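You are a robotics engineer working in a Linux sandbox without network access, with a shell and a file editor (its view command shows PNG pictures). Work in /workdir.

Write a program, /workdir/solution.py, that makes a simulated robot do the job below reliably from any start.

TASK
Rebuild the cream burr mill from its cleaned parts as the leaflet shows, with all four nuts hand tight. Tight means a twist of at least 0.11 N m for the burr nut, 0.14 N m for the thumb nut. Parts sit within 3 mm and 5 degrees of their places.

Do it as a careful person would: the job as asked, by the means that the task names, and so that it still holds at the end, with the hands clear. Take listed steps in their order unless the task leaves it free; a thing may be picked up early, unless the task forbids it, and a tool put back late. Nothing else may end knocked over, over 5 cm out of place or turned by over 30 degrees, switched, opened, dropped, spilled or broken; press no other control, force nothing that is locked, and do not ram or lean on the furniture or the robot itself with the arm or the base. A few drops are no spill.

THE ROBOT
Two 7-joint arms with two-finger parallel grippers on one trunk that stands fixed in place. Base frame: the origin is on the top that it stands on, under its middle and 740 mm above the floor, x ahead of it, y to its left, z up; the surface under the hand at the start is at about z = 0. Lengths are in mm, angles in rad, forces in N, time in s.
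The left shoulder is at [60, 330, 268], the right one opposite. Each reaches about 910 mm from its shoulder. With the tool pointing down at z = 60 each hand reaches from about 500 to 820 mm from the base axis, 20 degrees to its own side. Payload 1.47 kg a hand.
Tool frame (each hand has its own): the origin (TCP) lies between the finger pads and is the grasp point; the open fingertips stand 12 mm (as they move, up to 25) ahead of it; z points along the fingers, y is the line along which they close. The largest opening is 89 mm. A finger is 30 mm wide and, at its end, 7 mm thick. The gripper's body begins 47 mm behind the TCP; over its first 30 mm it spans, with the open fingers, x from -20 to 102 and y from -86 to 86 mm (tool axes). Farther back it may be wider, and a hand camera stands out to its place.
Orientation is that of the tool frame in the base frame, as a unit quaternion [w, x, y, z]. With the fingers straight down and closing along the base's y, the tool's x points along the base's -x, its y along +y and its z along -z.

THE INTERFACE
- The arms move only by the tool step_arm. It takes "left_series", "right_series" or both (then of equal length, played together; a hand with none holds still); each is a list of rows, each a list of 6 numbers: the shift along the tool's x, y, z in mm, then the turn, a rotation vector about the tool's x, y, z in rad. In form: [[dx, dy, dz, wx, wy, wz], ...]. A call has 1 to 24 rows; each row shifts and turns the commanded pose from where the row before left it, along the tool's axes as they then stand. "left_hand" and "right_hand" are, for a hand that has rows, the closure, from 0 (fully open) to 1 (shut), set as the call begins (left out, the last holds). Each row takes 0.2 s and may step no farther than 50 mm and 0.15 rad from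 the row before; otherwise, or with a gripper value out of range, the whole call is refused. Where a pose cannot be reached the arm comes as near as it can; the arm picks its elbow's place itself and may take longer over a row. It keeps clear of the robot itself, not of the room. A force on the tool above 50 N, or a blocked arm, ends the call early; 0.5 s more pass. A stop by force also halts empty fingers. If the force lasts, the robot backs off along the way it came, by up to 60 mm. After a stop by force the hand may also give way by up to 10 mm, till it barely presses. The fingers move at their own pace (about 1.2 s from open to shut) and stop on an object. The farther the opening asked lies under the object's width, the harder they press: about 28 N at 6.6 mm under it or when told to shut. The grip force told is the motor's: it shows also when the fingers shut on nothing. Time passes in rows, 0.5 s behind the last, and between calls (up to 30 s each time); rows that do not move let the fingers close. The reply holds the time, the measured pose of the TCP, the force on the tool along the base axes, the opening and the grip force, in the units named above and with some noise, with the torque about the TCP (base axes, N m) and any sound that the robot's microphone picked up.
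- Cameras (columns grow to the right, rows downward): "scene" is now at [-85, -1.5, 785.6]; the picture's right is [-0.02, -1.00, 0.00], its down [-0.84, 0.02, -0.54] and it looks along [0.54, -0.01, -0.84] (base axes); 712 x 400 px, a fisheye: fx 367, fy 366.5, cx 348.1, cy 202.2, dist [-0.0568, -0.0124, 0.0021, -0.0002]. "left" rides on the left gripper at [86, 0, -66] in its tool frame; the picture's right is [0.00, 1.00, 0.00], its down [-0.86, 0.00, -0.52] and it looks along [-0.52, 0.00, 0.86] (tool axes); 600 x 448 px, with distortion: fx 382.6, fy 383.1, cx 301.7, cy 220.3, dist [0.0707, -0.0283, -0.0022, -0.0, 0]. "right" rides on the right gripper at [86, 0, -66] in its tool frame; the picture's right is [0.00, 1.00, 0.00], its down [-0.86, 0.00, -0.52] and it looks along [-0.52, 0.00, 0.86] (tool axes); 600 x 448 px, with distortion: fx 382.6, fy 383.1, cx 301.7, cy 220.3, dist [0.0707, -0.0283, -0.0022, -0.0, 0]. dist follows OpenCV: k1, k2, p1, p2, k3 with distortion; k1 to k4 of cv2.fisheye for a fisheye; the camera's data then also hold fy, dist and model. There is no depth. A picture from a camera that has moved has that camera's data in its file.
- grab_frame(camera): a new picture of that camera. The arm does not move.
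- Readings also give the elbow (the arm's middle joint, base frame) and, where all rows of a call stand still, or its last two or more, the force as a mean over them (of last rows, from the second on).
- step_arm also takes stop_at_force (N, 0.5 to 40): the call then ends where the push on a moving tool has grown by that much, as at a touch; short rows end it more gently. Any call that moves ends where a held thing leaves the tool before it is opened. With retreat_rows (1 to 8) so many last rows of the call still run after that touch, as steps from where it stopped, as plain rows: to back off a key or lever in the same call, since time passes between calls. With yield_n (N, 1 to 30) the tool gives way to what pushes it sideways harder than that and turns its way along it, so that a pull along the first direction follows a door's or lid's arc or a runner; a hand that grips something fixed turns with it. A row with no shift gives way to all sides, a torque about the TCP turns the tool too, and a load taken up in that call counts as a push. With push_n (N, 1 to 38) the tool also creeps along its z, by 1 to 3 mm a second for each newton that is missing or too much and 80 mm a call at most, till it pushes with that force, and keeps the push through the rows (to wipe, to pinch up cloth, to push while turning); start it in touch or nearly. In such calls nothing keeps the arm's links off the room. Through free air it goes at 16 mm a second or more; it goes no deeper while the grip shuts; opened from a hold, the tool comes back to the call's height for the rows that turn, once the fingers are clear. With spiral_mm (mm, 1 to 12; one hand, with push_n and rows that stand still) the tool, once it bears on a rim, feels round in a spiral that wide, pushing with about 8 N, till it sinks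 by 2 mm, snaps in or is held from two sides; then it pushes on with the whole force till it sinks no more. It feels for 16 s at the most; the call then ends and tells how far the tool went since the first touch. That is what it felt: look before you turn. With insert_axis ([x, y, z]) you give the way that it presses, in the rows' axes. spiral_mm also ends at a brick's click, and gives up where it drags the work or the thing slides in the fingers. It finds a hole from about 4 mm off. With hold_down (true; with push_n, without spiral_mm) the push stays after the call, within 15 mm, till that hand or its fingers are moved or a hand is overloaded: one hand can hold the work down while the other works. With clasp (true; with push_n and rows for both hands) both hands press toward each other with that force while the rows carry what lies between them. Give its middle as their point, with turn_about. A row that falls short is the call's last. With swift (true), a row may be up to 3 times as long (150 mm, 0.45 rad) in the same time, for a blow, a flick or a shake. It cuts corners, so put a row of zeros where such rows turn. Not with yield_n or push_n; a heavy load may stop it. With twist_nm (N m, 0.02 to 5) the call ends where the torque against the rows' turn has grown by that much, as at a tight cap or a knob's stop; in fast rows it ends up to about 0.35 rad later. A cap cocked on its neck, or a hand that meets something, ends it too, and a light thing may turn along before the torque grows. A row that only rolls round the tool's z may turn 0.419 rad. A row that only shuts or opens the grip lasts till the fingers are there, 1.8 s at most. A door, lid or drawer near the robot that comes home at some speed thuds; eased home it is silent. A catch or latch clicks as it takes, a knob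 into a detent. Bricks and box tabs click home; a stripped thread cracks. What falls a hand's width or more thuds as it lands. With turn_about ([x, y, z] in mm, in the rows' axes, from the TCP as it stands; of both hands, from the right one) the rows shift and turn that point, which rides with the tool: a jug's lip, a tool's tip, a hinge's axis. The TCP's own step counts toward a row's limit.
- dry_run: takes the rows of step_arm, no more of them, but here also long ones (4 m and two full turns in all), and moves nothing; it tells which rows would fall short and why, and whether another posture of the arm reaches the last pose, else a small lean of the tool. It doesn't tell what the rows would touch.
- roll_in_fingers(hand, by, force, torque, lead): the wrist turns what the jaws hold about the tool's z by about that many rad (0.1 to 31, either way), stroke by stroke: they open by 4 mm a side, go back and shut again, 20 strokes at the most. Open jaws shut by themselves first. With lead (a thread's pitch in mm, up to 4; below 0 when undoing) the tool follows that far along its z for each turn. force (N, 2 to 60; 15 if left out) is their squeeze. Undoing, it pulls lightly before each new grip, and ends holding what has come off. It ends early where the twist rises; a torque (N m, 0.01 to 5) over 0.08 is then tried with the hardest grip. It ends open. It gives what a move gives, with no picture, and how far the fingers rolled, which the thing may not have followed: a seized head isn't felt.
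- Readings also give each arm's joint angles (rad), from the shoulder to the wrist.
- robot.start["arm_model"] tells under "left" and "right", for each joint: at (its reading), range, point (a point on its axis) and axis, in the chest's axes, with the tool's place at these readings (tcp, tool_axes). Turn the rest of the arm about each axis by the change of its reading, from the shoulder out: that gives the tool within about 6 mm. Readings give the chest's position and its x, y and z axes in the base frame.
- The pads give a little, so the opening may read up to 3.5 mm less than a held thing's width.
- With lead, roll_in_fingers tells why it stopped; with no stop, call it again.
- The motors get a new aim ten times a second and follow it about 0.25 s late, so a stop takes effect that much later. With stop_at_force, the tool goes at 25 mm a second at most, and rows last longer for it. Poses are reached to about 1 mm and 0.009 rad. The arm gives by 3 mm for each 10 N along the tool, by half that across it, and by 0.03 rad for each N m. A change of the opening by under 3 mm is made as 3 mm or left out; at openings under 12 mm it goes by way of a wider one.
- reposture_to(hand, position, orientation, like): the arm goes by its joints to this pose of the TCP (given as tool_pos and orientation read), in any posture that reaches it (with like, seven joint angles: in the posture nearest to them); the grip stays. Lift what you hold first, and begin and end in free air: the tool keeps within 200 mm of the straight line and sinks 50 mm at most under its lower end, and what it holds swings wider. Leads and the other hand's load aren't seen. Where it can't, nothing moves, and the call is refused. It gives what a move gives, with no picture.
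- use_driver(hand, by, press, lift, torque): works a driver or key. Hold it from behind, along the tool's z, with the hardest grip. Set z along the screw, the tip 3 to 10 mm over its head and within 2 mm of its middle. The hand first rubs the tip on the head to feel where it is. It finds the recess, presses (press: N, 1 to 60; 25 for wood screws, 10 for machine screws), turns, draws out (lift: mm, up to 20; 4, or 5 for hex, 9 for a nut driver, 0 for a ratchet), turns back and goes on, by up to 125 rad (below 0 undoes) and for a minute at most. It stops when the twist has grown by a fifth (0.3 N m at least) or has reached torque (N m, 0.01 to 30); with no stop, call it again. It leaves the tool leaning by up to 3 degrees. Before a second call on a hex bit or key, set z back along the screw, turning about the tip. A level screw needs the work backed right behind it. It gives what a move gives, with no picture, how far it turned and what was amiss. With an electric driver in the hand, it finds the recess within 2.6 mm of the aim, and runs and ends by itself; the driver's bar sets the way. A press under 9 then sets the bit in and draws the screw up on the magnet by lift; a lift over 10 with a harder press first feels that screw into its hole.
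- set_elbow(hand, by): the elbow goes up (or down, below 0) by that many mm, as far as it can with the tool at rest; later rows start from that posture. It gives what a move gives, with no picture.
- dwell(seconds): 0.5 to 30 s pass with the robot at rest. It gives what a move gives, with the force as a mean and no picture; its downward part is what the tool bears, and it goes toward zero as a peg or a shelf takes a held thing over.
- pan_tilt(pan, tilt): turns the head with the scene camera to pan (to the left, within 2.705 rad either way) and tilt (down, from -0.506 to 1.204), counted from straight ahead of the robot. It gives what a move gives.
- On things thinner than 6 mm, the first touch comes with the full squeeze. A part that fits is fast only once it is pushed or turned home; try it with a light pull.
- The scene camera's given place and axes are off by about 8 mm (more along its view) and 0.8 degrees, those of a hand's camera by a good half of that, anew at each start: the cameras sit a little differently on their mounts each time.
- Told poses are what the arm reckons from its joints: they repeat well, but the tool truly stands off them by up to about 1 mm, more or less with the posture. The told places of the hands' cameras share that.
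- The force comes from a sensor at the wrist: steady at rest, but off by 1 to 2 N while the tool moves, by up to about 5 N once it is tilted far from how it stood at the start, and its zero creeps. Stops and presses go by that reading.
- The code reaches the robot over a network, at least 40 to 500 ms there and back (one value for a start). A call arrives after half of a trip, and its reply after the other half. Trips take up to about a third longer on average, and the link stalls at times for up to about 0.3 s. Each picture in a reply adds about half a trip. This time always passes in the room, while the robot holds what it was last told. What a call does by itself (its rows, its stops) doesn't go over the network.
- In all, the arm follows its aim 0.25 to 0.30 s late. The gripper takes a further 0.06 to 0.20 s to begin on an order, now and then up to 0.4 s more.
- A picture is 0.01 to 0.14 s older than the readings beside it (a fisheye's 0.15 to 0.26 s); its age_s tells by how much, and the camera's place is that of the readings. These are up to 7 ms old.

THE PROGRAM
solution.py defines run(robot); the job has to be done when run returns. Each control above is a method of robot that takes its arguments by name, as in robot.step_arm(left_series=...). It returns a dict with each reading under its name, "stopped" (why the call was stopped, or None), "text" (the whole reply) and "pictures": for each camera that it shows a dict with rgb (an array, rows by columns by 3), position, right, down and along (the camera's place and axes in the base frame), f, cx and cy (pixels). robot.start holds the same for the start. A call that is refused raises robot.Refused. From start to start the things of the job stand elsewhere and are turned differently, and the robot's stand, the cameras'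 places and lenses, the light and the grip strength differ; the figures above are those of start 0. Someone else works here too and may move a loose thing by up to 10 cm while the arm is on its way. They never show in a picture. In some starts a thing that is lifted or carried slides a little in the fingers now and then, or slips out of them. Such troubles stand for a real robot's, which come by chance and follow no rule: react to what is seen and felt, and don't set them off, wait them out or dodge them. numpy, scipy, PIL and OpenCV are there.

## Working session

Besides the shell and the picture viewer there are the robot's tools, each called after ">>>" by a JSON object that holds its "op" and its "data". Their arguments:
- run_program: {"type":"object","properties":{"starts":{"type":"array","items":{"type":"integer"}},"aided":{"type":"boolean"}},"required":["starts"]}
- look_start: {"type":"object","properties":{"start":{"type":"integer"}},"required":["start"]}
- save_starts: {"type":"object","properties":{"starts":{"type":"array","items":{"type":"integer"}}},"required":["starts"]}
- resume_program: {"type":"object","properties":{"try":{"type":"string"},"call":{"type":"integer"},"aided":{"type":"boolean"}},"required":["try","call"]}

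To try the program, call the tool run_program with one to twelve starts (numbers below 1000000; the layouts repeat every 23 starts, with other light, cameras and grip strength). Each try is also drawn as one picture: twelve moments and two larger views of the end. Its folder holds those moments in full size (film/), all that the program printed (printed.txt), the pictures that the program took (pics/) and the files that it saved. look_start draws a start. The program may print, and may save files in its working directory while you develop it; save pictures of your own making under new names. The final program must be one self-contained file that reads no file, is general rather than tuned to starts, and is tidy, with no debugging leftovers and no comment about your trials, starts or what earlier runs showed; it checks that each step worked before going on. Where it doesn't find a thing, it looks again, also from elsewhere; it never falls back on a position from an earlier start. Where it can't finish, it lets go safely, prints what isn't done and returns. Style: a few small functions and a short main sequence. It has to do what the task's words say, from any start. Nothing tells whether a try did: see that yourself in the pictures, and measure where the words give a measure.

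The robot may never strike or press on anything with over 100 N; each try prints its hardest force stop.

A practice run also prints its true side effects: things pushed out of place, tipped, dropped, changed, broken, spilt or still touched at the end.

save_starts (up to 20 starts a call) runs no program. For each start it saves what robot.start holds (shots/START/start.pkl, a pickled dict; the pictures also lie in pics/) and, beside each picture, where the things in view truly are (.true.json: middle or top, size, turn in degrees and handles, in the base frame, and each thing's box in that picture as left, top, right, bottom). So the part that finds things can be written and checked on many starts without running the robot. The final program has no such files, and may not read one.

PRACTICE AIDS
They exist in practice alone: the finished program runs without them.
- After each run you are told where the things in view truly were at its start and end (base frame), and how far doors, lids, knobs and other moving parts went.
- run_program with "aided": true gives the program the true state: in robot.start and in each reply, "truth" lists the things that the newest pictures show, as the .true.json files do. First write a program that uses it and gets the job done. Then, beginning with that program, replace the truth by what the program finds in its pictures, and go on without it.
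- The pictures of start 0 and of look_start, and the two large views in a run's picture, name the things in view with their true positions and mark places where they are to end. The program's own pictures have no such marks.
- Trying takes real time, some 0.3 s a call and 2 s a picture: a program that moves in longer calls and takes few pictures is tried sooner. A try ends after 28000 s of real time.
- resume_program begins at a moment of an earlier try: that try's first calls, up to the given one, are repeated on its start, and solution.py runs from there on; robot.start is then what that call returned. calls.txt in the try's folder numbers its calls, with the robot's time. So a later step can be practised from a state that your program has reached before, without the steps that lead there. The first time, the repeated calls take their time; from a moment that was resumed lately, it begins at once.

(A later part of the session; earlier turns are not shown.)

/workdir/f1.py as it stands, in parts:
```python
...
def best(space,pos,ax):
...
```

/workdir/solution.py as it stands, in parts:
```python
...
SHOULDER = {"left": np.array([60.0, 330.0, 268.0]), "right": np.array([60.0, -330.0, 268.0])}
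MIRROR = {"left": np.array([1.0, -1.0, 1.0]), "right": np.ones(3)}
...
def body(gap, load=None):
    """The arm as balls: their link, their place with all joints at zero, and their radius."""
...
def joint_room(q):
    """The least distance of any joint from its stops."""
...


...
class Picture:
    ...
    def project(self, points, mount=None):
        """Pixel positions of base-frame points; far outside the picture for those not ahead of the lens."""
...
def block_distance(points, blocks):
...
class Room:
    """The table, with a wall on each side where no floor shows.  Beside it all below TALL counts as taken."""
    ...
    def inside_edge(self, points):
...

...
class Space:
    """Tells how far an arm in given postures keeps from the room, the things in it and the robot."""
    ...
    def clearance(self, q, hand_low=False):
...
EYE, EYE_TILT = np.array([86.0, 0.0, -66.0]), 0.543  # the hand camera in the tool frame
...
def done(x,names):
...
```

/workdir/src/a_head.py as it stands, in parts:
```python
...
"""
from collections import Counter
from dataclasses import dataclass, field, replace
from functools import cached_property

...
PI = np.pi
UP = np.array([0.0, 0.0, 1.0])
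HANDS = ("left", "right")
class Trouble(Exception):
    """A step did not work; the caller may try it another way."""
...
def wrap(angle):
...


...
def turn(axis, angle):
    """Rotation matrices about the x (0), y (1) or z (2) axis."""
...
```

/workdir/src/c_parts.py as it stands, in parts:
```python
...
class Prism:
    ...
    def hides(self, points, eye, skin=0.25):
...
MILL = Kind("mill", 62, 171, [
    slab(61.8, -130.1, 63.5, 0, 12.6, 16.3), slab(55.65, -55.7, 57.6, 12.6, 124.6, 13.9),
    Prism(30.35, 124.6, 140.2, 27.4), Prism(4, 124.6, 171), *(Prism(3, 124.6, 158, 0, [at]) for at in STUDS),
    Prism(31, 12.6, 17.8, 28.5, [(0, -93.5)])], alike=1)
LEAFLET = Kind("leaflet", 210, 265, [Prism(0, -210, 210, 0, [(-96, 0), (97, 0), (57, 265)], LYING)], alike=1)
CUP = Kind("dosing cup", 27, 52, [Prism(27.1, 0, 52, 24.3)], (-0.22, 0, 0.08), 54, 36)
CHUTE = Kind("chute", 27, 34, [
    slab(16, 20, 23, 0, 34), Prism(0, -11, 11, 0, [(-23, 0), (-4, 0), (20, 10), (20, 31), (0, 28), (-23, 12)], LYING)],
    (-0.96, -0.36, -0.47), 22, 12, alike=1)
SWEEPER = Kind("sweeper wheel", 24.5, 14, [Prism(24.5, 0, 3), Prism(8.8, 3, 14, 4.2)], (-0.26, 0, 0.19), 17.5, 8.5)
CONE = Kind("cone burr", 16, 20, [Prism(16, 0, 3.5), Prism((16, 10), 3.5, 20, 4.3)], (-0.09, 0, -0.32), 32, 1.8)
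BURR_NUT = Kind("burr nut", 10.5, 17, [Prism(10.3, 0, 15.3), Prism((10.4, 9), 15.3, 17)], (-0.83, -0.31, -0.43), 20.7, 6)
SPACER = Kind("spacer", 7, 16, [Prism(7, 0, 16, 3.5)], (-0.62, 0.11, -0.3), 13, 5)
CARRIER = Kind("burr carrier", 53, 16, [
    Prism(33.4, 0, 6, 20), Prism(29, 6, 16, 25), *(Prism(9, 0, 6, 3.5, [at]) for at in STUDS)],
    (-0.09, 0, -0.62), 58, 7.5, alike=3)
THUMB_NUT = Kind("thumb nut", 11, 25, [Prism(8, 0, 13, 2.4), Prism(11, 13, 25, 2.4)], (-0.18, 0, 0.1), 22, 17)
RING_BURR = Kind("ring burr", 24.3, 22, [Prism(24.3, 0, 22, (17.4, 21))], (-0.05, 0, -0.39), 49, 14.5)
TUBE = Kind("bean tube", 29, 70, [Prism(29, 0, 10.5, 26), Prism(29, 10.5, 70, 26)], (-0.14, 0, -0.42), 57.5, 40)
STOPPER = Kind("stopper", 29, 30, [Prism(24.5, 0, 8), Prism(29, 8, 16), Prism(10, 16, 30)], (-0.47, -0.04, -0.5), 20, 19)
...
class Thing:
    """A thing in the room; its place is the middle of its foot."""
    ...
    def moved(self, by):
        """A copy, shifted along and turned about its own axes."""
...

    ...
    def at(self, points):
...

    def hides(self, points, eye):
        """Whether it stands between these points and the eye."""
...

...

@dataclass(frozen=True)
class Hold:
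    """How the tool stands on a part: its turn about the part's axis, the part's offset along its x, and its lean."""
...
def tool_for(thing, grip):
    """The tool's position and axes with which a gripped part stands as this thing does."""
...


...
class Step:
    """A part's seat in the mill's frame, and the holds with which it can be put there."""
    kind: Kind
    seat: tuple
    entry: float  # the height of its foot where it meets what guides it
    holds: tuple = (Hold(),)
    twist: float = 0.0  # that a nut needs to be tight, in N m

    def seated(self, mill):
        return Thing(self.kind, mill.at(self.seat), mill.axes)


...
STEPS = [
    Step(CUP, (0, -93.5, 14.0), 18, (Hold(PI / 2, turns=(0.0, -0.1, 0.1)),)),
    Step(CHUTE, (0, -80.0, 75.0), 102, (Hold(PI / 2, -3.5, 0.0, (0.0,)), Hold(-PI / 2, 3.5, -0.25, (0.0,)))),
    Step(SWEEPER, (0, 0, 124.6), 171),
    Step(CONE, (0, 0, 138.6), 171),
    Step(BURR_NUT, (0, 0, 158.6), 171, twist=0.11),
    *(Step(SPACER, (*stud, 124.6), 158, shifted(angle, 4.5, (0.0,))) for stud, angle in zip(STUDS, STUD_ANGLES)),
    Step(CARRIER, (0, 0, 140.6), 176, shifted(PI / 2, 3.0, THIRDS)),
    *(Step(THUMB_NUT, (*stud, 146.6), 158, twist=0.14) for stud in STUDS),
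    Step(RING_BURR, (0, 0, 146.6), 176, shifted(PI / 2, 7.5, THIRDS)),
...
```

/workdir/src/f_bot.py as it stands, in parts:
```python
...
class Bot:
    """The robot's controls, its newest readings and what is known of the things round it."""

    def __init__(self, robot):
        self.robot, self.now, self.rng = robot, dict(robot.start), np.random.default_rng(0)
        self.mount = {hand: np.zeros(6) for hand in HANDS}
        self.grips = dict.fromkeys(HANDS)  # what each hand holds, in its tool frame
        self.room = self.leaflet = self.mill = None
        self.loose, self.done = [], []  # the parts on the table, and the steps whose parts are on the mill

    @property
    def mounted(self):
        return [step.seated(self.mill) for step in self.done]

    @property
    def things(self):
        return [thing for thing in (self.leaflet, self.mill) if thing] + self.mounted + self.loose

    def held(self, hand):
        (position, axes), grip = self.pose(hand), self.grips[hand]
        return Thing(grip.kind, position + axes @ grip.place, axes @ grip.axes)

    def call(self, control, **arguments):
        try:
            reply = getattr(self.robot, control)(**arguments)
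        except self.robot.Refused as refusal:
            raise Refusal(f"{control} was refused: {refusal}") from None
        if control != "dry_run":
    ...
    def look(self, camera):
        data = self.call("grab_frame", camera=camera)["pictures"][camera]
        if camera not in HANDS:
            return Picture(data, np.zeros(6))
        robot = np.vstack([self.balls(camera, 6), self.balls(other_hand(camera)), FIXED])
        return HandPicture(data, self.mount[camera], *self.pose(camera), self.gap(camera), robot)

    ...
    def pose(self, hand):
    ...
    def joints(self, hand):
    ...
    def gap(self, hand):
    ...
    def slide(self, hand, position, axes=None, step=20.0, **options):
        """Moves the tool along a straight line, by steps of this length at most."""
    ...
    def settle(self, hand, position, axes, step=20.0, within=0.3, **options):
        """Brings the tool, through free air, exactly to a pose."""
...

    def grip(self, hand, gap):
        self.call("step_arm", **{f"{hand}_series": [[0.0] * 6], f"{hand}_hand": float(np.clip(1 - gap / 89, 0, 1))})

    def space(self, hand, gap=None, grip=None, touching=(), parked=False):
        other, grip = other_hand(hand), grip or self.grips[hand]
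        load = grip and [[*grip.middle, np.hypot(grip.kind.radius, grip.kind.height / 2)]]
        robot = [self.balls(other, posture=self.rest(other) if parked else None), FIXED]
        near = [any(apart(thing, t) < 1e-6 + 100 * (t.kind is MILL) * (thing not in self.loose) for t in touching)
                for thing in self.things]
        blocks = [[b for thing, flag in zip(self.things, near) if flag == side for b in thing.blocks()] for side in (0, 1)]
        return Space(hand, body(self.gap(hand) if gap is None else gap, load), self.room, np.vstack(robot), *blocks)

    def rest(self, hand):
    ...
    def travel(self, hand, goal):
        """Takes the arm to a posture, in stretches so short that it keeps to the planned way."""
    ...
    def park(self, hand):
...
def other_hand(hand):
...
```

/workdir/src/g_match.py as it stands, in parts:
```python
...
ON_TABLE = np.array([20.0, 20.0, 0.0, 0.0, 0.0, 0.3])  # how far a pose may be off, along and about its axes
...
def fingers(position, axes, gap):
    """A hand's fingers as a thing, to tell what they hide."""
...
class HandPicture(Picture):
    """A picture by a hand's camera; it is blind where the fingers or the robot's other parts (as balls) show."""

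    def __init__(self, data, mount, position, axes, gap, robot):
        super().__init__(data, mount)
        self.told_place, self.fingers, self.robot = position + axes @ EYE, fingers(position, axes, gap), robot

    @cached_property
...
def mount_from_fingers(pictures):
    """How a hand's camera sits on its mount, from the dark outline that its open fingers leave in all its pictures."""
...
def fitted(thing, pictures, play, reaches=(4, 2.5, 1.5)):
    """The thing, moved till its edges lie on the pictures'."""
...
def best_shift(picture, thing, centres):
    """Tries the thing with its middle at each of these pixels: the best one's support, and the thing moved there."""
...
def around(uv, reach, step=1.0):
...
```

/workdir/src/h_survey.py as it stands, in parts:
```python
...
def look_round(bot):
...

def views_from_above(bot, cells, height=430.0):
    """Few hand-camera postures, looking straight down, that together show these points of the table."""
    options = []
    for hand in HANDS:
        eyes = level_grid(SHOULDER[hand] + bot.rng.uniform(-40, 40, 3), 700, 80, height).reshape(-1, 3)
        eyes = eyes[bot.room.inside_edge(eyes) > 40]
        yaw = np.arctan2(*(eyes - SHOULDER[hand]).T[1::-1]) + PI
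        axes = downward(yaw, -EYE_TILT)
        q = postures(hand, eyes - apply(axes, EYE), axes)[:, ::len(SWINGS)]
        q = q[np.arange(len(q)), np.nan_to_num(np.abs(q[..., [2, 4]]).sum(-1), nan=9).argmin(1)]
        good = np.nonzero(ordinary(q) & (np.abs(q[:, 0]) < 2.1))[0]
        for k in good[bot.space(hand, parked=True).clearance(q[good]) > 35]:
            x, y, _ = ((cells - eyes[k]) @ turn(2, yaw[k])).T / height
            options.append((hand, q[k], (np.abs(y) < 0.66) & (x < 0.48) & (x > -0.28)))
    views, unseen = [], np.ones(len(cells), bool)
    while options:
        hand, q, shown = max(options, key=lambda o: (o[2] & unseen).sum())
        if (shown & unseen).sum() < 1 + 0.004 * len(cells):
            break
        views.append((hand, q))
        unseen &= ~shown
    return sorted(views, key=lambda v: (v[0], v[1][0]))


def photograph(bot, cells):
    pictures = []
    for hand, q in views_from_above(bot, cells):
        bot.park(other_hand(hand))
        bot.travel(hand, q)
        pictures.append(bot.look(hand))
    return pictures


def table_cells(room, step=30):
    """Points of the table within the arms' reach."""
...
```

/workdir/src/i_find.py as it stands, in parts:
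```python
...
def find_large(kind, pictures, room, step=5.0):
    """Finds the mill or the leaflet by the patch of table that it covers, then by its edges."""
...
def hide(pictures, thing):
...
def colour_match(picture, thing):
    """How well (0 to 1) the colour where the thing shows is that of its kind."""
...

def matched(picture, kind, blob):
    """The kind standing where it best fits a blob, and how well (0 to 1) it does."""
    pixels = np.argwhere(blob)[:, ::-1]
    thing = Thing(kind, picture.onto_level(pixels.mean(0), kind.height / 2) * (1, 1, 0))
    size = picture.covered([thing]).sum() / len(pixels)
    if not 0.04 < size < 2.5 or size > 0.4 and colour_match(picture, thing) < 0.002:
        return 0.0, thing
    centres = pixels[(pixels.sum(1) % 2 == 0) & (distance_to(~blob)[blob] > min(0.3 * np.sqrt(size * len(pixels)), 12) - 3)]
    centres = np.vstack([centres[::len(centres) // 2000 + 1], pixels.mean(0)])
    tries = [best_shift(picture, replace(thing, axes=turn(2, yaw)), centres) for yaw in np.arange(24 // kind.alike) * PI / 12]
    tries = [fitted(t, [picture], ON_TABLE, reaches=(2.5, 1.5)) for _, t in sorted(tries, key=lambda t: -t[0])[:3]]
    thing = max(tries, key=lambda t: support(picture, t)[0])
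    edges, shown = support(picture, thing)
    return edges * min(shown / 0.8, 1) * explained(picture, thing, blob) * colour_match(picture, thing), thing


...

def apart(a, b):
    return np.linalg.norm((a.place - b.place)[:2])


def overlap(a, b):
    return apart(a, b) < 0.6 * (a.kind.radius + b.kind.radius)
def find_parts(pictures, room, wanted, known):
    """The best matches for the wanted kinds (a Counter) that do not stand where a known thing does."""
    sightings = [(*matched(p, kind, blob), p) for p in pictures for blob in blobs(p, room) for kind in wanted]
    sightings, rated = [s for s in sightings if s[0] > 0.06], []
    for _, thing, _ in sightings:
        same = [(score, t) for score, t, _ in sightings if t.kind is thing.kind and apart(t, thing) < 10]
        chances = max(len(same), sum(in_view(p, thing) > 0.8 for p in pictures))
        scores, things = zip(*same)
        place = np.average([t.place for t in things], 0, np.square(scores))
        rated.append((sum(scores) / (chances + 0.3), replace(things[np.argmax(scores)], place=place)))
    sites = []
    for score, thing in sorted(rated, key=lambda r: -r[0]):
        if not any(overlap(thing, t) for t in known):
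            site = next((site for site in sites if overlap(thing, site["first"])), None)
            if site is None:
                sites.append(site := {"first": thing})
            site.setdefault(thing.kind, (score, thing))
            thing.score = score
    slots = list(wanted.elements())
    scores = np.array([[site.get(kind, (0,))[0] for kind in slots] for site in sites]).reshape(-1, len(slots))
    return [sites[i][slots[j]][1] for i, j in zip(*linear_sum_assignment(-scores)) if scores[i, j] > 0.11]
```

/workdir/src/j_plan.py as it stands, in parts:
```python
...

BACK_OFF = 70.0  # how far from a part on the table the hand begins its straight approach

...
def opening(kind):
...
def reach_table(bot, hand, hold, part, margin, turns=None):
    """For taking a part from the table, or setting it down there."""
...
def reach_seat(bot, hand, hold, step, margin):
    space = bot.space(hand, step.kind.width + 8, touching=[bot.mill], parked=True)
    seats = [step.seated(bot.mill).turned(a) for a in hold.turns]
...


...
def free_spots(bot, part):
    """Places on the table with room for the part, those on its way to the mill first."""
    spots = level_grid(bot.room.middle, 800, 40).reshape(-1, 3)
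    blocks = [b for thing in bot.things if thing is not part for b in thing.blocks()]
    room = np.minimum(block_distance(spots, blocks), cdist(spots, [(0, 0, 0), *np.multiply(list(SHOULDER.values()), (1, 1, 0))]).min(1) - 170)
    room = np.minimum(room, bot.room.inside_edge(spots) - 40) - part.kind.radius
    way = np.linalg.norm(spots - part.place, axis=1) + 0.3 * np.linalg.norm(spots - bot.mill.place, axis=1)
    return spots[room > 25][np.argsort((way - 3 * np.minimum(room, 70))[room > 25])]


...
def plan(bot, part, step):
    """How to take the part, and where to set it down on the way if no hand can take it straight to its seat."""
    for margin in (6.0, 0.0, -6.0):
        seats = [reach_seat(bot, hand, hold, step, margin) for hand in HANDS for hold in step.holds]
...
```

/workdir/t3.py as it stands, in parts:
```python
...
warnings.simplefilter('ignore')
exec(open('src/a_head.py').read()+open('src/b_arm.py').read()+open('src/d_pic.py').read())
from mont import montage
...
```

```bash
cd /workdir && python3 - <<'EOF'
import re
def sub(f,a,b):
    s=open(f).read();assert s.count(a)==1,(f,a,s.count(a));open(f,'w').write(s.replace(a,b))
sub('src/a_head.py','from collections import Counter\n','from collections import Counter\nfrom contextlib import contextmanager\n')
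sub('src/f_bot.py','''    def space(self, hand, gap=None, grip=None, touching=(), parked=False):
        other, grip = other_hand(hand), grip or self.grips[hand]
''','''    def space(self, hand, gap=None, touching=(), parked=False):
        """The room for one arm; its hand may come close to the things that it is to be touching."""
        other, grip = other_hand(hand), self.grips[hand]
''')
sub('src/f_bot.py','''        near = [any(apart(thing, t) < 1e-6 + 100 * (t.kind is MILL) * (thing not in self.loose) for t in touching)
                for thing in self.things]
        blocks = [[b for thing, flag in zip(self.things, near) if flag == side for b in thing.blocks()] for side in (0, 1)]
        return Space(hand, body(self.gap(hand) if gap is None else gap, load), self.room, np.vstack(robot), *blocks)
''','''        others = [thing for thing in self.things if all(apart(thing, t) > 1 for t in touching)]
        return Space(hand, body(self.gap(hand) if gap is None else gap, load), self.room, np.vstack(robot),
                     blocks_of(others), blocks_of(touching))
''')
sub('src/f_bot.py','''    def held(self, hand):
        (position, axes), grip = self.pose(hand), self.grips[hand]
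        return Thing(grip.kind, position + axes @ grip.place, axes @ grip.axes)
''','''    def held(self, hand):
        (position, axes), grip = self.pose(hand), self.grips[hand]
        return Thing(grip.kind, position + axes @ grip.place, axes @ grip.axes)

    def holds(self, hand, thing):
        """Notes that the hand has this thing where it now stands."""
        position, axes = self.pose(hand)
        self.grips[hand] = Thing(thing.kind, (thing.place - position) @ axes, axes.T @ thing.axes)
''')
sub('src/c_parts.py','''@dataclass(frozen=True)
class Hold:''','''def blocks_of(things):
    return [b for thing in things for b in thing.blocks()]


def apart(a, b):
    return np.linalg.norm((a.place - b.place)[:2])


@dataclass(frozen=True)
class Hold:''')
sub('src/i_find.py','''def apart(a, b):
    return np.linalg.norm((a.place - b.place)[:2])


''','')
sub('src/i_find.py','''            thing.score = score
''','')
sub('src/i_find.py','''def matched(picture, kind, blob):''','''def best_stance(picture, thing, centres):
    """The thing standing, in any turn, at that one of these pixels where the picture bears it out best."""
    tries = [best_shift(picture, thing.turned(yaw), centres) for yaw in np.arange(24 // thing.kind.alike) * PI / 12]
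    tries = [fitted(t, [picture], ON_TABLE, reaches=(2.5, 1.5)) for _, t in sorted(tries, key=lambda t: -t[0])[:3]]
    return max(tries, key=lambda t: support(picture, t)[0])


def matched(picture, kind, blob):''')
sub('src/i_find.py','''    centres = np.vstack([centres[::len(centres) // 2000 + 1], pixels.mean(0)])
    tries = [best_shift(picture, replace(thing, axes=turn(2, yaw)), centres) for yaw in np.arange(24 // kind.alike) * PI / 12]
    tries = [fitted(t, [picture], ON_TABLE, reaches=(2.5, 1.5)) for _, t in sorted(tries, key=lambda t: -t[0])[:3]]
    thing = max(tries, key=lambda t: support(picture, t)[0])
''','''    thing = best_stance(picture, thing, np.vstack([centres[::len(centres) // 2000 + 1], pixels.mean(0)]))
''')
s=open('src/i_find.py').read().rstrip('\n')+'\n\n\n';open('src/i_find.py','w').write(s)
s=open('src/j_plan.py').read().strip('\n')+'\n\n\n';open('src/j_plan.py','w').write(s)
sub('src/j_plan.py','touching=[bot.mill], parked','touching=[bot.mill] + bot.mounted, parked')
sub('src/j_plan.py','''    blocks = [b for thing in bot.things if thing is not part for b in thing.blocks()]
    room = np.minimum(block_distance(spots, blocks), cdist(spots, [(0, 0, 0), *np.multiply(list(SHOULDER.values()), (1, 1, 0))]).min(1) - 170)
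    room = np.minimum(room, bot.room.inside_edge(spots) - 40) - part.kind.radius
''','''    feet = [(0, 0), *(shoulder[:2] for shoulder in SHOULDER.values())]
    room = np.min([block_distance(spots, blocks_of(bot.things)), cdist(spots[:, :2], feet).min(1) - 170,
                   bot.room.inside_edge(spots) - 40], 0) - part.kind.radius
''')
sub('src/h_survey.py','''def views_from_above(bot, cells, height=430.0):''','''def views_from_above(bot, cells, height, hands):''')
sub('src/h_survey.py','''    for hand in HANDS:
        eyes = level_grid''','''    for hand in hands:
        eyes = level_grid''')
sub('src/h_survey.py','''            options.append((hand, q[k], (np.abs(y) < 0.66) & (x < 0.48) & (x > -0.28)))
''','''            shown = (np.abs(y) < 0.66) & (x < 0.48) & (x > -0.28)
            for thing in filter(None, (bot.leaflet, bot.mill)):
                shown[shown] = ~thing.hides(cells[shown], eyes[k])
            options.append((hand, q[k], shown))
''')
sub('src/h_survey.py','''def photograph(bot, cells):
    pictures = []
    for hand, q in views_from_above(bot, cells):
        bot.park(other_hand(hand))
        bot.travel(hand, q)
        pictures.append(bot.look(hand))
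    return pictures
''','''def photograph(bot, cells, height=430.0, hands=HANDS):
    """Pictures from above that together show these points; a view that the arm does not get to is left out."""
    pictures = []
    for hand, q in views_from_above(bot, cells, height, [hand for hand in hands if not bot.grips[hand]]):
        with suppress(Trouble):
            bot.park(other_hand(hand))
            bot.grip(hand, 89)
            bot.travel(hand, q)
            pictures.append(bot.look(hand))
    return pictures
''')
sub('src/a_head.py','import contextmanager\n','import contextmanager, suppress\n')
sub('src/f_bot.py','''    def grip(self, hand, gap):
        self.call("step_arm", **{f"{hand}_series": [[0.0] * 6], f"{hand}_hand": float(np.clip(1 - gap / 89, 0, 1))})
''','''    def grip(self, hand, gap):
        if abs(gap - self.gap(hand)) > 1:
            self.call("step_arm", **{f"{hand}_series": [[0.0] * 6], f"{hand}_hand": float(np.clip(1 - gap / 89, 0, 1))})
''')
sub('src/f_bot.py','''return HandPicture(data, self.mount[camera], *self.pose(camera), self.gap(camera), robot)''','''return HandPicture(data, self.mount[camera], camera, fingers(*self.pose(camera), self.gap(camera)), robot)''')
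sub('src/g_match.py','''    def __init__(self, data, mount, position, axes, gap, robot):
        super().__init__(data, mount)
        self.told_place, self.fingers, self.robot = position + axes @ EYE, fingers(position, axes, gap), robot
''','''    def __init__(self, data, mount, hand, fingers, robot):
        super().__init__(data, mount)
        self.hand, self.told_place, self.fingers, self.robot = hand, fingers.at(EYE), fingers, robot
''')
sub('src/c_parts.py','''    twist: float = 0.0  # that a nut needs to be tight, in N m
''','''    twist: float = 0.0  # that a nut needs to be tight, in N m
    lead: float = 0.0  # of a nut's thread
''')
sub('src/c_parts.py','171, twist=0.11)','171, twist=0.11, lead=1.25)')
sub('src/c_parts.py','158, twist=0.14)','158, twist=0.14, lead=1.0)')
sub('src/c_parts.py','''    def seated(self, mill):''','''    @property
    def rest(self):
        """The height of its foot where it sinks no more without being turned."""
        return self.entry - 4.5 if self.twist else self.seat[2]

    def seated(self, mill):''')
EOF
cat > src/k_hand.py <<'EOF'
# ---------------------------------------------------------------- taking parts and setting them down

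IN_FINGERS = np.array([0.5, 0.5, 5.0, 0.0, 0.0, 0.02])


def close_look(bot, hand, in_the_way=()):
    picture = bot.look(hand)
    for thing in in_the_way:
        hide([picture], thing)
    return picture


@contextmanager
def straight_back(bot, hand, away):
    """Whatever happens inside, the hand then draws back in this direction, as far as it has gone in."""
    start = bot.pose(hand)[0]
    try:
        yield
    finally:
        for _ in range(3):
            here = bot.pose(hand)[0]
            if (start - here) @ away < 3 or not bot.slide(hand, here + (start - here) @ away * away, stop_at_force=10):
                break
            let_go(bot, hand)


def let_go(bot, hand):
    bot.grip(hand, min(bot.gap(hand) + 8, 89))
    bot.grips[hand] = None


def squeeze(bot, hand, kind):
    bot.grip(hand, kind.width - 9)
    check_gap(bot, hand, kind)


def check_gap(bot, hand, kind):
    if abs(bot.gap(hand) - kind.width) > 2.5:
        bot.grips[hand] = None
        raise Trouble("it is not in the fingers")


def spotted(bot, hand, part, reach):
    """The part where the hand's camera shows it, within reach pixels of where it was thought to stand."""
    picture = close_look(bot, hand)
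    seen = best_stance(picture, part, around(picture.project(part.middle), reach))
    if support(picture, seen)[0] < 0.12 or colour_match(picture, seen) < 0.002:
        raise Trouble("it is not where it was")
    period = 2 * PI / part.kind.alike
    return seen.turned(np.round(wrap(part.yaw - seen.yaw) / period) * period)


def take(bot, part, reach):
    """Picks a part up from the table."""
    hand, seen, grip = reach.hand, reach.thing, reach.hold.grip(part.kind)
    bot.park(other_hand(hand))
    bot.grip(hand, opening(part.kind))
    bot.travel(hand, reach.posture)
    bot.loose.remove(part)
    with straight_back(bot, hand, -bot.pose(hand)[1][:, 2]):
        for back in (max(part.kind.height - part.kind.tips, 10) + 8, 0.0):
            seen = spotted(bot, hand, seen, 25)
            if apart(seen, part) > 12 or abs(wrap(seen.yaw - reach.thing.yaw)) > 0.3:
                bot.loose.append(seen)
                raise Trouble("it stands otherwise than it seemed")
            position, axes = tool_for(seen, grip)
            bot.settle(hand, position - (back + 3) * axes[:, 2], axes, step=10, stop_at_force=6)
        bot.slide(hand, position, axes, step=1.5, stop_at_force=4)
        seen = spotted(bot, hand, seen, 6)
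        squeeze(bot, hand, part.kind)
        position, axes = bot.pose(hand)
        centred = replace(seen, place=seen.place + (position - seen.place) @ axes[:, 1] * axes[:, 1])
        bot.holds(hand, fitted(centred, [close_look(bot, hand)], np.array([0.5, 0.5, 0, 0, 0, 0.03])))


def check_grip(bot, hand, picture):
    """Makes sure that the part is still in the fingers, and measures how far it has slid in them."""
    held = bot.held(hand)
    check_gap(bot, hand, held.kind)
    tries = [fitted(held.moved((0, 0, -drop, 0, 0, 0)), [picture], IN_FINGERS, (2.5, 1.5)) for drop in np.arange(0, 10, 1.5)]
    bot.holds(hand, max(tries, key=lambda t: support(picture, t)[0]))


def lower(bot, hand, height):
    """Lowers the held part gently till it bears on something or its foot is at this height; gives its foot's height."""
    bot.slide(hand, bot.pose(hand)[0] + (height - bot.held(hand).place[2]) * UP, step=1.5, stop_at_force=4)
    return bot.held(hand).place[2]


def bring(bot, hand, thing, **options):
    """Moves the held part through free air till it stands as this thing does."""
    bot.settle(hand, *tool_for(thing, bot.grips[hand]), step=10, stop_at_force=6, **options)


def raised(thing, height):
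    return replace(thing, place=np.r_[thing.place[:2], height])


def set_down(bot, reach):
    hand = reach.hand
    bot.travel(hand, reach.posture)
    check_grip(bot, hand, close_look(bot, hand))
    with straight_back(bot, hand, -bot.pose(hand)[1][:, 2]):
        bring(bot, hand, raised(reach.thing, 8.0), within=1.0)
        if lower(bot, hand, -6.0) > 4:
            raise Trouble("the spot on the table is not free")
        bot.loose.append(raised(bot.held(hand), 0.0))
        let_go(bot, hand)


# ---------------------------------------------------------------- putting parts on the mill

NEAR_SEAT = np.array([3.0, 3.0, 0.7, 0.0, 0.0, 0.03])


def locate(bot, hand, pictures):
    """Takes a picture with the part in hand, and measures from it where both the part and the mill are."""
    picture = close_look(bot, hand)
    check_grip(bot, hand, picture)
    for thing in bot.mounted + [bot.held(hand)]:
        hide([picture], thing)
    pictures.append(picture)
    mill = fitted(bot.mill, pictures, NEAR_SEAT, (12, 8, 5, 3, 2, 1.5) if len(pictures) == 1 else (4, 2.5, 1.5))
    if support(picture, mill)[0] < 0.1:
        raise Trouble("the mill is not where it was")
    bot.mill = raised(mill, 0.0)
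    return mill


def lay_against_face(bot, hand):
    """Brings the held part's back to just off the mill's front."""
    inward = bot.mill.axes[:, 1]
    if not bot.slide(hand, bot.pose(hand)[0] + 7 * inward, step=0.5, stop_at_force=3):
        raise Trouble("the mill's front was not felt")
    bot.slide(hand, bot.pose(hand)[0] - 0.7 * inward)


def sink(bot, hand, step):
    """Lowers the part till it rests; where it bears on a rim, the hand feels round for the way in."""
    for spiral in (3, 5, None):
        foot = lower(bot, hand, step.rest - 5)
        if foot < step.rest + 2 or not spiral:
            break
        bot.call("step_arm", **{f"{hand}_series": [[0.0] * 6] * 6}, push_n=8, spiral_mm=spiral,
                 insert_axis=(-UP @ bot.pose(hand)[1]).tolist())
    check_gap(bot, hand, step.kind)
    if abs(foot - step.rest) > 4 or foot > step.rest + 2:
        raise Trouble("it does not go in")


def fit(bot, hand, hold, step):
    """Puts the held part in its seat."""
    reach = next((r for r in (reach_seat(bot, hand, hold, step, margin) for margin in MARGINS) if r.hand), None)
    if not reach:
        raise Trouble("the hand does not get to the seat")
    bot.travel(hand, reach.posture)
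    twist, pictures = reach.thing.yaw - bot.mill.yaw, []
    with straight_back(bot, hand, UP):
        for above in (14.0, 4.0):
            seat = step.seated(locate(bot, hand, pictures)).moved((0, -3.0 * (step.kind is CHUTE), 0, 0, 0, twist))
            if above > 10:
                bring(bot, hand, raised(seat, bot.held(hand).place[2]), within=1.0)
            bring(bot, hand, raised(seat, step.entry + above))
        if step.kind is CHUTE:
            lay_against_face(bot, hand)
        sink(bot, hand, step)
        if step.twist:
            screw_down(bot, hand, step)
        let_go(bot, hand)
    bot.done.append(step)


# ---------------------------------------------------------------- nuts

def free_sweep(bot, hand):
    """How far the tool may roll back and on from where it stands, for strokes as long as there is room for."""
    rolls = np.arange(-24, 25) * 0.1
    q = bot.joints(hand) + np.outer(rolls * MIRROR[hand][1], np.eye(7)[6])
    space = replace(bot.space(hand, touching=[bot.mill] + bot.mounted), shape=body(bot.gap(hand) + 8))
    clear = space.clearance(q, hand_low=True)
    free = (joint_room(q) > 0.04) & (np.abs(q[:, 6]) < 2.9) & (clear > min(clear[24], 20) - 1)
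    back, on = -0.1 * np.argmin(np.r_[free[23::-1], 0]), 0.1 * np.argmin(np.r_[free[25:], 0])
    return max(back, min(on - 2.4, -1.2)), min(on, max(back + 2.4, 1.2))


def roll(bot, hand, angle, pace=0.4, **options):
    """Rolls the tool about its z, clockwise from above; tells whether that was stopped."""
    count = min(int(abs(angle) / pace) + 1, 24)
    return bot.call("step_arm", **{f"{hand}_series": [[0, 0, 0, 0, 0, angle / count]] * count}, **options)["stopped"]


def screw_down(bot, hand, step):
    """Turns a nut on, stroke by stroke, till the wrist feels more than the twist that it needs."""
    kind, (back, on) = step.kind, free_sweep(bot, hand)
    position, axes = bot.pose(hand)
    thread = 2 * PI * (bot.held(hand).place[2] - step.seat[2]) / step.lead
    turned, begin, idle, snug = 0.0, 0.0, 0.0, False

    def rolled():
        return wrap(Rotation.from_matrix(axes.T @ bot.pose(hand)[1]).as_rotvec()[2] - (back + on) / 2) + (back + on) / 2

    while turned < thread + 6 * PI:
        if snug:
            roll(bot, hand, min(on - begin, 0.9), pace=0.04, twist_nm=step.twist + 0.07)
            if idle - bot.now[f"{hand}_ft_torque"][2] > 0:
                pass
            if abs(bot.now[f"{hand}_ft_torque"][2] - idle) > step.twist + 0.02:
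                return
        else:
            snug = roll(bot, hand, on - begin, twist_nm=0.07)
        turned += max(rolled() - begin, 0.3)
        let_go(bot, hand)
        roll(bot, hand, back - rolled())
        bot.slide(hand, position - min(turned, thread) * step.lead / (2 * PI) * UP)
        begin, idle = back, bot.now[f"{hand}_ft_torque"][2]
        squeeze(bot, hand, kind)
    raise Trouble("it does not come tight")


EOF
cat > src/l_main.py <<'EOF'
# ---------------------------------------------------------------- the job

def calibrate(bot, hand, pictures):
    """Measures how a hand's camera sits, taking more pictures with it as long as its fingers don't show well."""
    cells = table_cells(bot.room)
    cells = cells[np.linalg.norm((cells - SHOULDER[hand])[:, :2], axis=1) < 500]
    for _ in range(4):
        own = [picture for picture in pictures if picture.hand == hand]
        if len(own) >= 4:
            with suppress(Trouble):
                bot.mount[hand][:] = mount_from_fingers(own)
                return
        pictures += photograph(bot, cells, hands=[hand])


def missing(bot):
    """The parts that are still to be put on and that are not known to be anywhere."""
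    at_hand = Counter(thing.kind for thing in bot.loose + list(filter(None, bot.grips.values())))
    return Counter(step.kind for step in STEPS if step not in bot.done) - at_hand


def look_for_parts(bot, pictures):
    for thing in [bot.leaflet, bot.mill] + bot.mounted:
        hide(pictures, thing)
    bot.loose += find_parts(pictures, bot.room, missing(bot), bot.things)


def survey(bot, pictures):
    """Finds the mill and all parts anew from these pictures, and takes more from elsewhere while any is missing."""
    bot.leaflet = find_large(LEAFLET, pictures, bot.room)
    hide(pictures, bot.leaflet)
    bot.mill = find_large(MILL, pictures, bot.room)
    for height in (430.0, 360.0, None):
        bot.loose = []
        look_for_parts(bot, pictures)
        bot.room.unknown = 45.0
        if not missing(bot) or not height:
            return
        pictures += photograph(bot, table_cells(bot.room), height)


def put_aside(bot, hand):
    for spot in free_spots(bot, bot.held(hand))[:40]:
        there = Thing(bot.grips[hand].kind, spot)
        leave = reach_table(bot, hand, None, there, 14.0, turns=np.arange(12) * PI / 6)
        if leave.cost < 2.5:
            return set_down(bot, leave)
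    raise Trouble("there is no free spot for it")


def recover(bot, places):
    """Empties the hands and finds what is missing: round these places first, then all over the table."""
    for hand in HANDS:
        if bot.grips[hand]:
            put_aside(bot, hand)
    cells = table_cells(bot.room)
    if missing(bot):
        look_for_parts(bot, photograph(bot, cells[cdist(cells, places).min(1) < 130]))
    if missing(bot):
        survey(bot, photograph(bot, cells))


def carry_out(bot, step):
    """Takes a part of the step's kind to its seat, by way of a spot on the table if need be."""
    for _ in range(3):
        part = min((p for p in bot.loose if p.kind is step.kind), key=lambda p: apart(p, bot.mill), default=None)
        if not part:
            raise Trouble("it is not to be seen")
        bot.last_seen = part.place
        reach, leave = plan(bot, part, step)
        take(bot, part, reach)
        if not leave:
            return fit(bot, reach.hand, reach.hold, step)
        set_down(bot, leave)
    raise Trouble("no hand gets it to its seat")


def assemble(bot):
    for step in STEPS:
        for _ in range(6):
            try:
                carry_out(bot, step)
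                break
            except Trouble as trouble:
                print(f"{step.kind.name}: {trouble}; trying again")
                with suppress(Trouble):
                    recover(bot, [bot.last_seen] + [bot.pose(hand)[0] * (1, 1, 0) for hand in HANDS if bot.pose(hand)[0][2] < 500])
        else:
            return


def run(robot):
    bot = Bot(robot)
    try:
        bot.room = Room(look_round(bot))
        pictures = photograph(bot, table_cells(bot.room))
        for hand in HANDS:
            calibrate(bot, hand, pictures)
        survey(bot, pictures)
        assemble(bot)
    except Trouble as trouble:
        print(trouble)
    for hand in HANDS:
        with suppress(Trouble):
            bot.park(hand)
    left = [step.kind.name for step in STEPS if step not in bot.done]
    print("Not done: " + ", ".join(left) if left else "The mill is rebuilt.")
EOF
python3 - <<'EOF'
def sub(f,a,b):
    s=open(f).read();assert s.count(a)==1,(f,a,s.count(a));open(f,'w').write(s.replace(a,b))
import os;os.chdir('/workdir')
sub('src/j_plan.py','''BACK_OFF = 70.0''','''MARGINS = (6.0, 0.0, -6.0)  # of room round the arm: the wider ones are tried first
BACK_OFF = 70.0''')
sub('src/j_plan.py','for margin in (6.0, 0.0, -6.0):','for margin in MARGINS:')
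sub('src/k_hand.py','''            if idle - bot.now[f"{hand}_ft_torque"][2] > 0:
                pass
''','')
EOF
cat > dev.py <<'EOF'


# ======== development harness (not part of the final program)
import pickle,time,base64,traceback,zlib
np.set_printoptions(precision=1,suppress=True,linewidth=200)
DEV={'n':0,'pics':[],'states':{},'truth':[],'tag':'','t0':time.time()}
LOG=open('log.txt','w');EV=open('ev.txt','w')
def ev(*a): print(DEV['n'],*a,file=EV,flush=True)
KINDS={k.name:k for k in (MILL,LEAFLET,CUP,CHUTE,SWEEPER,CONE,BURR_NUT,SPACER,CARRIER,THUMB_NUT,RING_BURR,TUBE,STOPPER)}
TNAME={'mill':'burr mill','stopper':'bean tube stopper'}
def pk(t): return t and (t.kind.name,t.place.tolist(),t.axes.tolist())
def upk(t): return t and Thing(KINDS[t[0]],np.array(t[1]),np.array(t[2]))
def state(b): return dict(room={k:np.array(v).tolist() for k,v in b.room.__dict__.items()} if b.room else None,mount={h:b.mount[h].tolist() for h in HANDS},grips={h:pk(b.grips[h]) for h in HANDS},leaflet=pk(b.leaflet),mill=pk(b.mill),loose=[pk(t) for t in b.loose],done=[STEPS.index(s) for s in b.done],n=DEV['n'])
def restore(b,s):
    b.room=Room.__new__(Room);b.room.__dict__.update({k:np.array(v) for k,v in s['room'].items()})
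    for h in HANDS: b.mount[h][:]=s['mount'][h];b.grips[h]=upk(s['grips'][h])
    b.leaflet,b.mill,b.loose,b.done=upk(s['leaflet']),upk(s['mill']),[upk(t) for t in s['loose']],[STEPS[i] for i in s['done']];DEV['n']=s['n']
def err(t):
    c=[x for x in DEV['truth'] if x['name']==TNAME.get(t.kind.name,t.kind.name)]
    if not c: return '-'
    m=t.at((0,{'mill':-33.3,'burr carrier':9}.get(t.kind.name,0),0));x=min(c,key=lambda x:np.hypot(*(np.array(x['centre'])-m)[:2]))
    e=(m-x['centre'])[:2]
    return f"e({e[0]:.1f},{e[1]:.1f},{t.place[2]-x['foot_top_z'][0]:.1f})"+(f" y{np.degrees(wrap((t.yaw-np.radians(x['yaw']))*t.kind.alike)/t.kind.alike):.1f}" if t.kind.alike<24 else '')+(f" TILT{x['tilt']}" if x['tilt'] else '')
_call=Bot.call
def call(b,c,**a):
    try: r=_call(b,c,**a)
    except Refusal as e: ev('REFUSED',str(e)[:150]);raise
    if c!='dry_run': DEV['n']+=1
    if r.get('truth') is not None and c=='grab_frame': DEV['truth']=r['truth']
    h=a.get('hand') or a.get('camera') or ('left' if 'left_series' in a else 'right')
    args={k:(v if not k.endswith('series') else (len(v),np.round(np.sum(v,0),2).tolist())) for k,v in a.items() if k not in ('like','orientation','position','insert_axis')}
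    extra=' | '.join(l for l in r['text'].split('\n') if not l.startswith(('left_','right_','chest','head','clock','taken')) and 'joints allow' not in l).replace('; the commanded pose is now the measured one','')
    if h in HANDS and c!='grab_frame':
        p=b.pose(h)[0];l=(p-b.mill.place)@b.mill.axes if b.mill and np.hypot(*(p-b.mill.place)[:2])<130 else p
        print(DEV['n'],b.now['clock'],c,args,np.array(l),'F',np.array(b.now[h+'_ft_force']),'Tz',b.now[h+'_ft_torque'][2],'gap',b.gap(h),b.now[h+'_gripper_force'],'q',np.round(b.joints(h),2).tolist(),extra,file=LOG,flush=True)
    else: print(DEV['n'],c,args,extra,file=LOG,flush=True)
    if 'heard' in extra or 'left the tool' in extra or 'fall short' in extra or 'out of reach' in extra or r.get('stopped') and not ('stop_at_force' in a or 'twist_nm' in a or 'spiral_mm' in a): ev('!',c,extra[:140])
    if c=='grab_frame':
        d=dict(r['pictures'][a['camera']]);d['rgb']=cv2.imencode('.png',d['rgb'])[1].tobytes()
        DEV['pics'].append(dict(n=DEV['n'],tag=DEV['tag'],cam=a['camera'],data=d,now={k:v for k,v in b.now.items() if k not in('pictures','text')},state=state(b)))
    return r
Bot.call=call
def traced(name,before=None,after=None):
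    f=globals()[name]
    def g(*a,**k):
        old=DEV['tag'];DEV['tag']=name;x=before(*a,**k) if before else None
        try: r=f(*a,**k)
        except Trouble as e: ev('  x',name,e);raise
        finally: DEV['tag']=old
        if after: after(x,r,*a,**k)
        return r
    globals()[name]=g
_support=support
def support(p,t): DEV['pic']=p;return _support(p,t)
def sup(t): return '%.2f/%.2f'%_support(DEV['pic'],t)
def b_carry(b,step): DEV['states'][DEV['n']]=state(b);ev('STEP',STEPS.index(step),step.kind.name,f"t={b.now['clock']:.0f} real={time.time()-DEV['t0']:.0f}")
traced('carry_out',b_carry)
traced('take',lambda b,p,r:ev(' take',r.hand,f'pitch {r.hold.pitch} cost {r.cost:.1f}',p.place[:2]),lambda x,_,b,p,r:ev(' took',b.gap(r.hand),b.now[r.hand+'_gripper_force'],b.grips[r.hand].place-r.hold.grip(p.kind).place))
traced('spotted',None,lambda x,r,b,h,p,*a,**k:ev('  spot',f'{apart(r,p):.1f}',err(r),sup(r),f"c{colour_match(DEV['pic'],r):.2f}"))
traced('check_grip',lambda b,h,p:b.held(h),lambda x,r,b,h,p:ev('  grip',b.held(h).place-x.place,err(b.held(h)),sup(b.held(h))))
traced('locate',lambda b,*a:b.mill,lambda x,r,b,*a:ev('  mill',r.place-x.place,err(r),sup(r)))
def inmill(b,h): return (b.held(h).place-b.mill.place)@b.mill.axes
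traced('lower',None,lambda x,r,b,h,z:ev('  lower',inmill(b,h) if z>0 else r,'F',np.array(b.now[h+'_ft_force'])))
traced('screw_down',lambda b,h,s:DEV['n'],lambda x,r,b,h,s:ev('  screwed',DEV['n']-x,'calls Tz',b.now[h+'_ft_torque'][2]))
traced('survey',None,lambda x,r,b,p:ev('survey',len(p),'pics, missing',[k.name for k in missing(b).elements()]))
traced('calibrate',None,lambda x,r,b,h,p:ev('mount',h,b.mount[h][:3],b.mount[h][3:]*1000))
for name in ('set_down','recover','fit','plan','photograph'): traced(name)
RESUME=None
_run=run
def run(robot):
    try:
        if RESUME:
            b=Bot(robot);restore(b,RESUME);globals().get('resumed',assemble)(b)
        else: _run(robot)
    except Exception: ev(traceback.format_exc());print(traceback.format_exc()[-600:])
    finally:
        ev('END',f"real={time.time()-DEV['t0']:.0f} cpu={time.process_time():.0f}")
        pickle.dump(DEV['pics'],open('pics.pkl','wb'));pickle.dump(DEV['states'],open('states.pkl','wb'))
EOF
cat > res.py <<'EOF'
# usage: res.py runs/NNN_startS CALL [exp.py]  -> builds solution that resumes from the state saved at that call
import sys,pickle,subprocess
S=pickle.load(open(sys.argv[1]+'/states.pkl','rb'));open('/tmp/data.py','w').write(f'RESUME={S[int(sys.argv[2])]!r}\n')
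subprocess.run(['./build.sh','dev.py','/tmp/data.py']+sys.argv[3:])
EOF
sed -i 's/    for step in STEPS:\n        for _ in range(6)/X/' src/l_main.py
python3 - <<'EOF'
f='/workdir/src/l_main.py';s=open(f).read();s=s.replace("    for step in STEPS:\n        for _ in range(6)","    for step in STEPS[len(bot.done):]:\n        for _ in range(6)");open(f,'w').write(s)
EOF
./build.sh dev.py && python3 -m pyflakes solution.py 2>&1 | head
```

```text
python3.13: No module named pyflakes
```

>>> {"op": "run_program", "data": {"starts": [2], "aided": true}}

```text
start 2: the program ran to its end; ended at 1120 s after 622 calls; force stops 0; side effects: none; picture: runs/024_start2/film.png
truly, at the start (base frame, mm): burr mill middle [416.0, -218.0, 86.0], turned -106.0 degrees; dosing cup middle [135.0, -108.0, 26.0], turned -9.0 degrees; chute middle [544.0, -63.0, 17.0], turned 77.0 degrees; sweeper wheel middle [317.0, -91.0, 7.0], turned -90.0 degrees; cone burr middle [184.0, -222.0, 10.0], turned 46.0 degrees; burr carrier middle [354.0, -415.0, 8.0], turned 48.0 degrees; spacer middle [448.0, -506.0, 8.0], turned 155.0 degrees; bean tube middle [422.0, 234.0, 35.0], turned -76.0 degrees; bean tube stopper middle [328.0, 176.0, 15.0], turned 106.0 degrees; burr nut middle [177.0, 42.0, 9.0], turned 14.0 degrees; thumb nut middle [374.0, -593.0, 13.0], turned 116.0 degrees; thumb nut middle [363.0, -646.0, 13.0], turned 77.0 degrees; leaflet middle [583.0, -607.0, 133.0], turned -93.0 degrees
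truly, at the end (base frame, mm): burr mill middle [416.0, -218.0, 86.0], turned -106.0 degrees; dosing cup middle [356.0, -202.0, 40.0], turned -125.0 degrees; chute middle [371.0, -206.0, 92.0], turned -106.0 degrees; sweeper wheel middle [447.0, -227.0, 132.0], turned -91.0 degrees; cone burr middle [448.0, -228.0, 149.0], turned 87.0 degrees; burr carrier middle [354.0, -415.0, 8.0], turned 48.0 degrees; ring burr middle [232.0, -391.0, 11.0], turned 110.0 degrees; spacer middle [490.0, -239.0, 133.0], turned -83.0 degrees; spacer middle [168.0, -386.0, 8.0], turned -153.0 degrees; spacer middle [175.0, -603.0, 8.0], turned -117.0 degrees; bean tube middle [422.0, 234.0, 35.0], turned -76.0 degrees; bean tube stopper middle [328.0, 176.0, 15.0], turned 106.0 degrees; burr nut middle [447.0, -227.0, 168.0], turned 133.0 degrees; thumb nut middle [180.0, -692.0, 13.0], turned 106.0 degrees; thumb nut middle [374.0, -593.0, 13.0], turned 116.0 degrees
cone burr: it is not where it was; trying again
spacer: the hand does not get to the seat; trying again
spacer: the hand does not get there; trying again
spacer: the hand does not get there; trying again
spacer: the hand does not get there; trying again
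spacer: the hand does not get there; trying again
spacer: the hand does not get there; trying again
spacer: the hand does not get there; trying again
Not done: spacer, spacer, burr carrier, thumb nut, thumb nut, thumb nut, ring burr, bean tube, stopper
```

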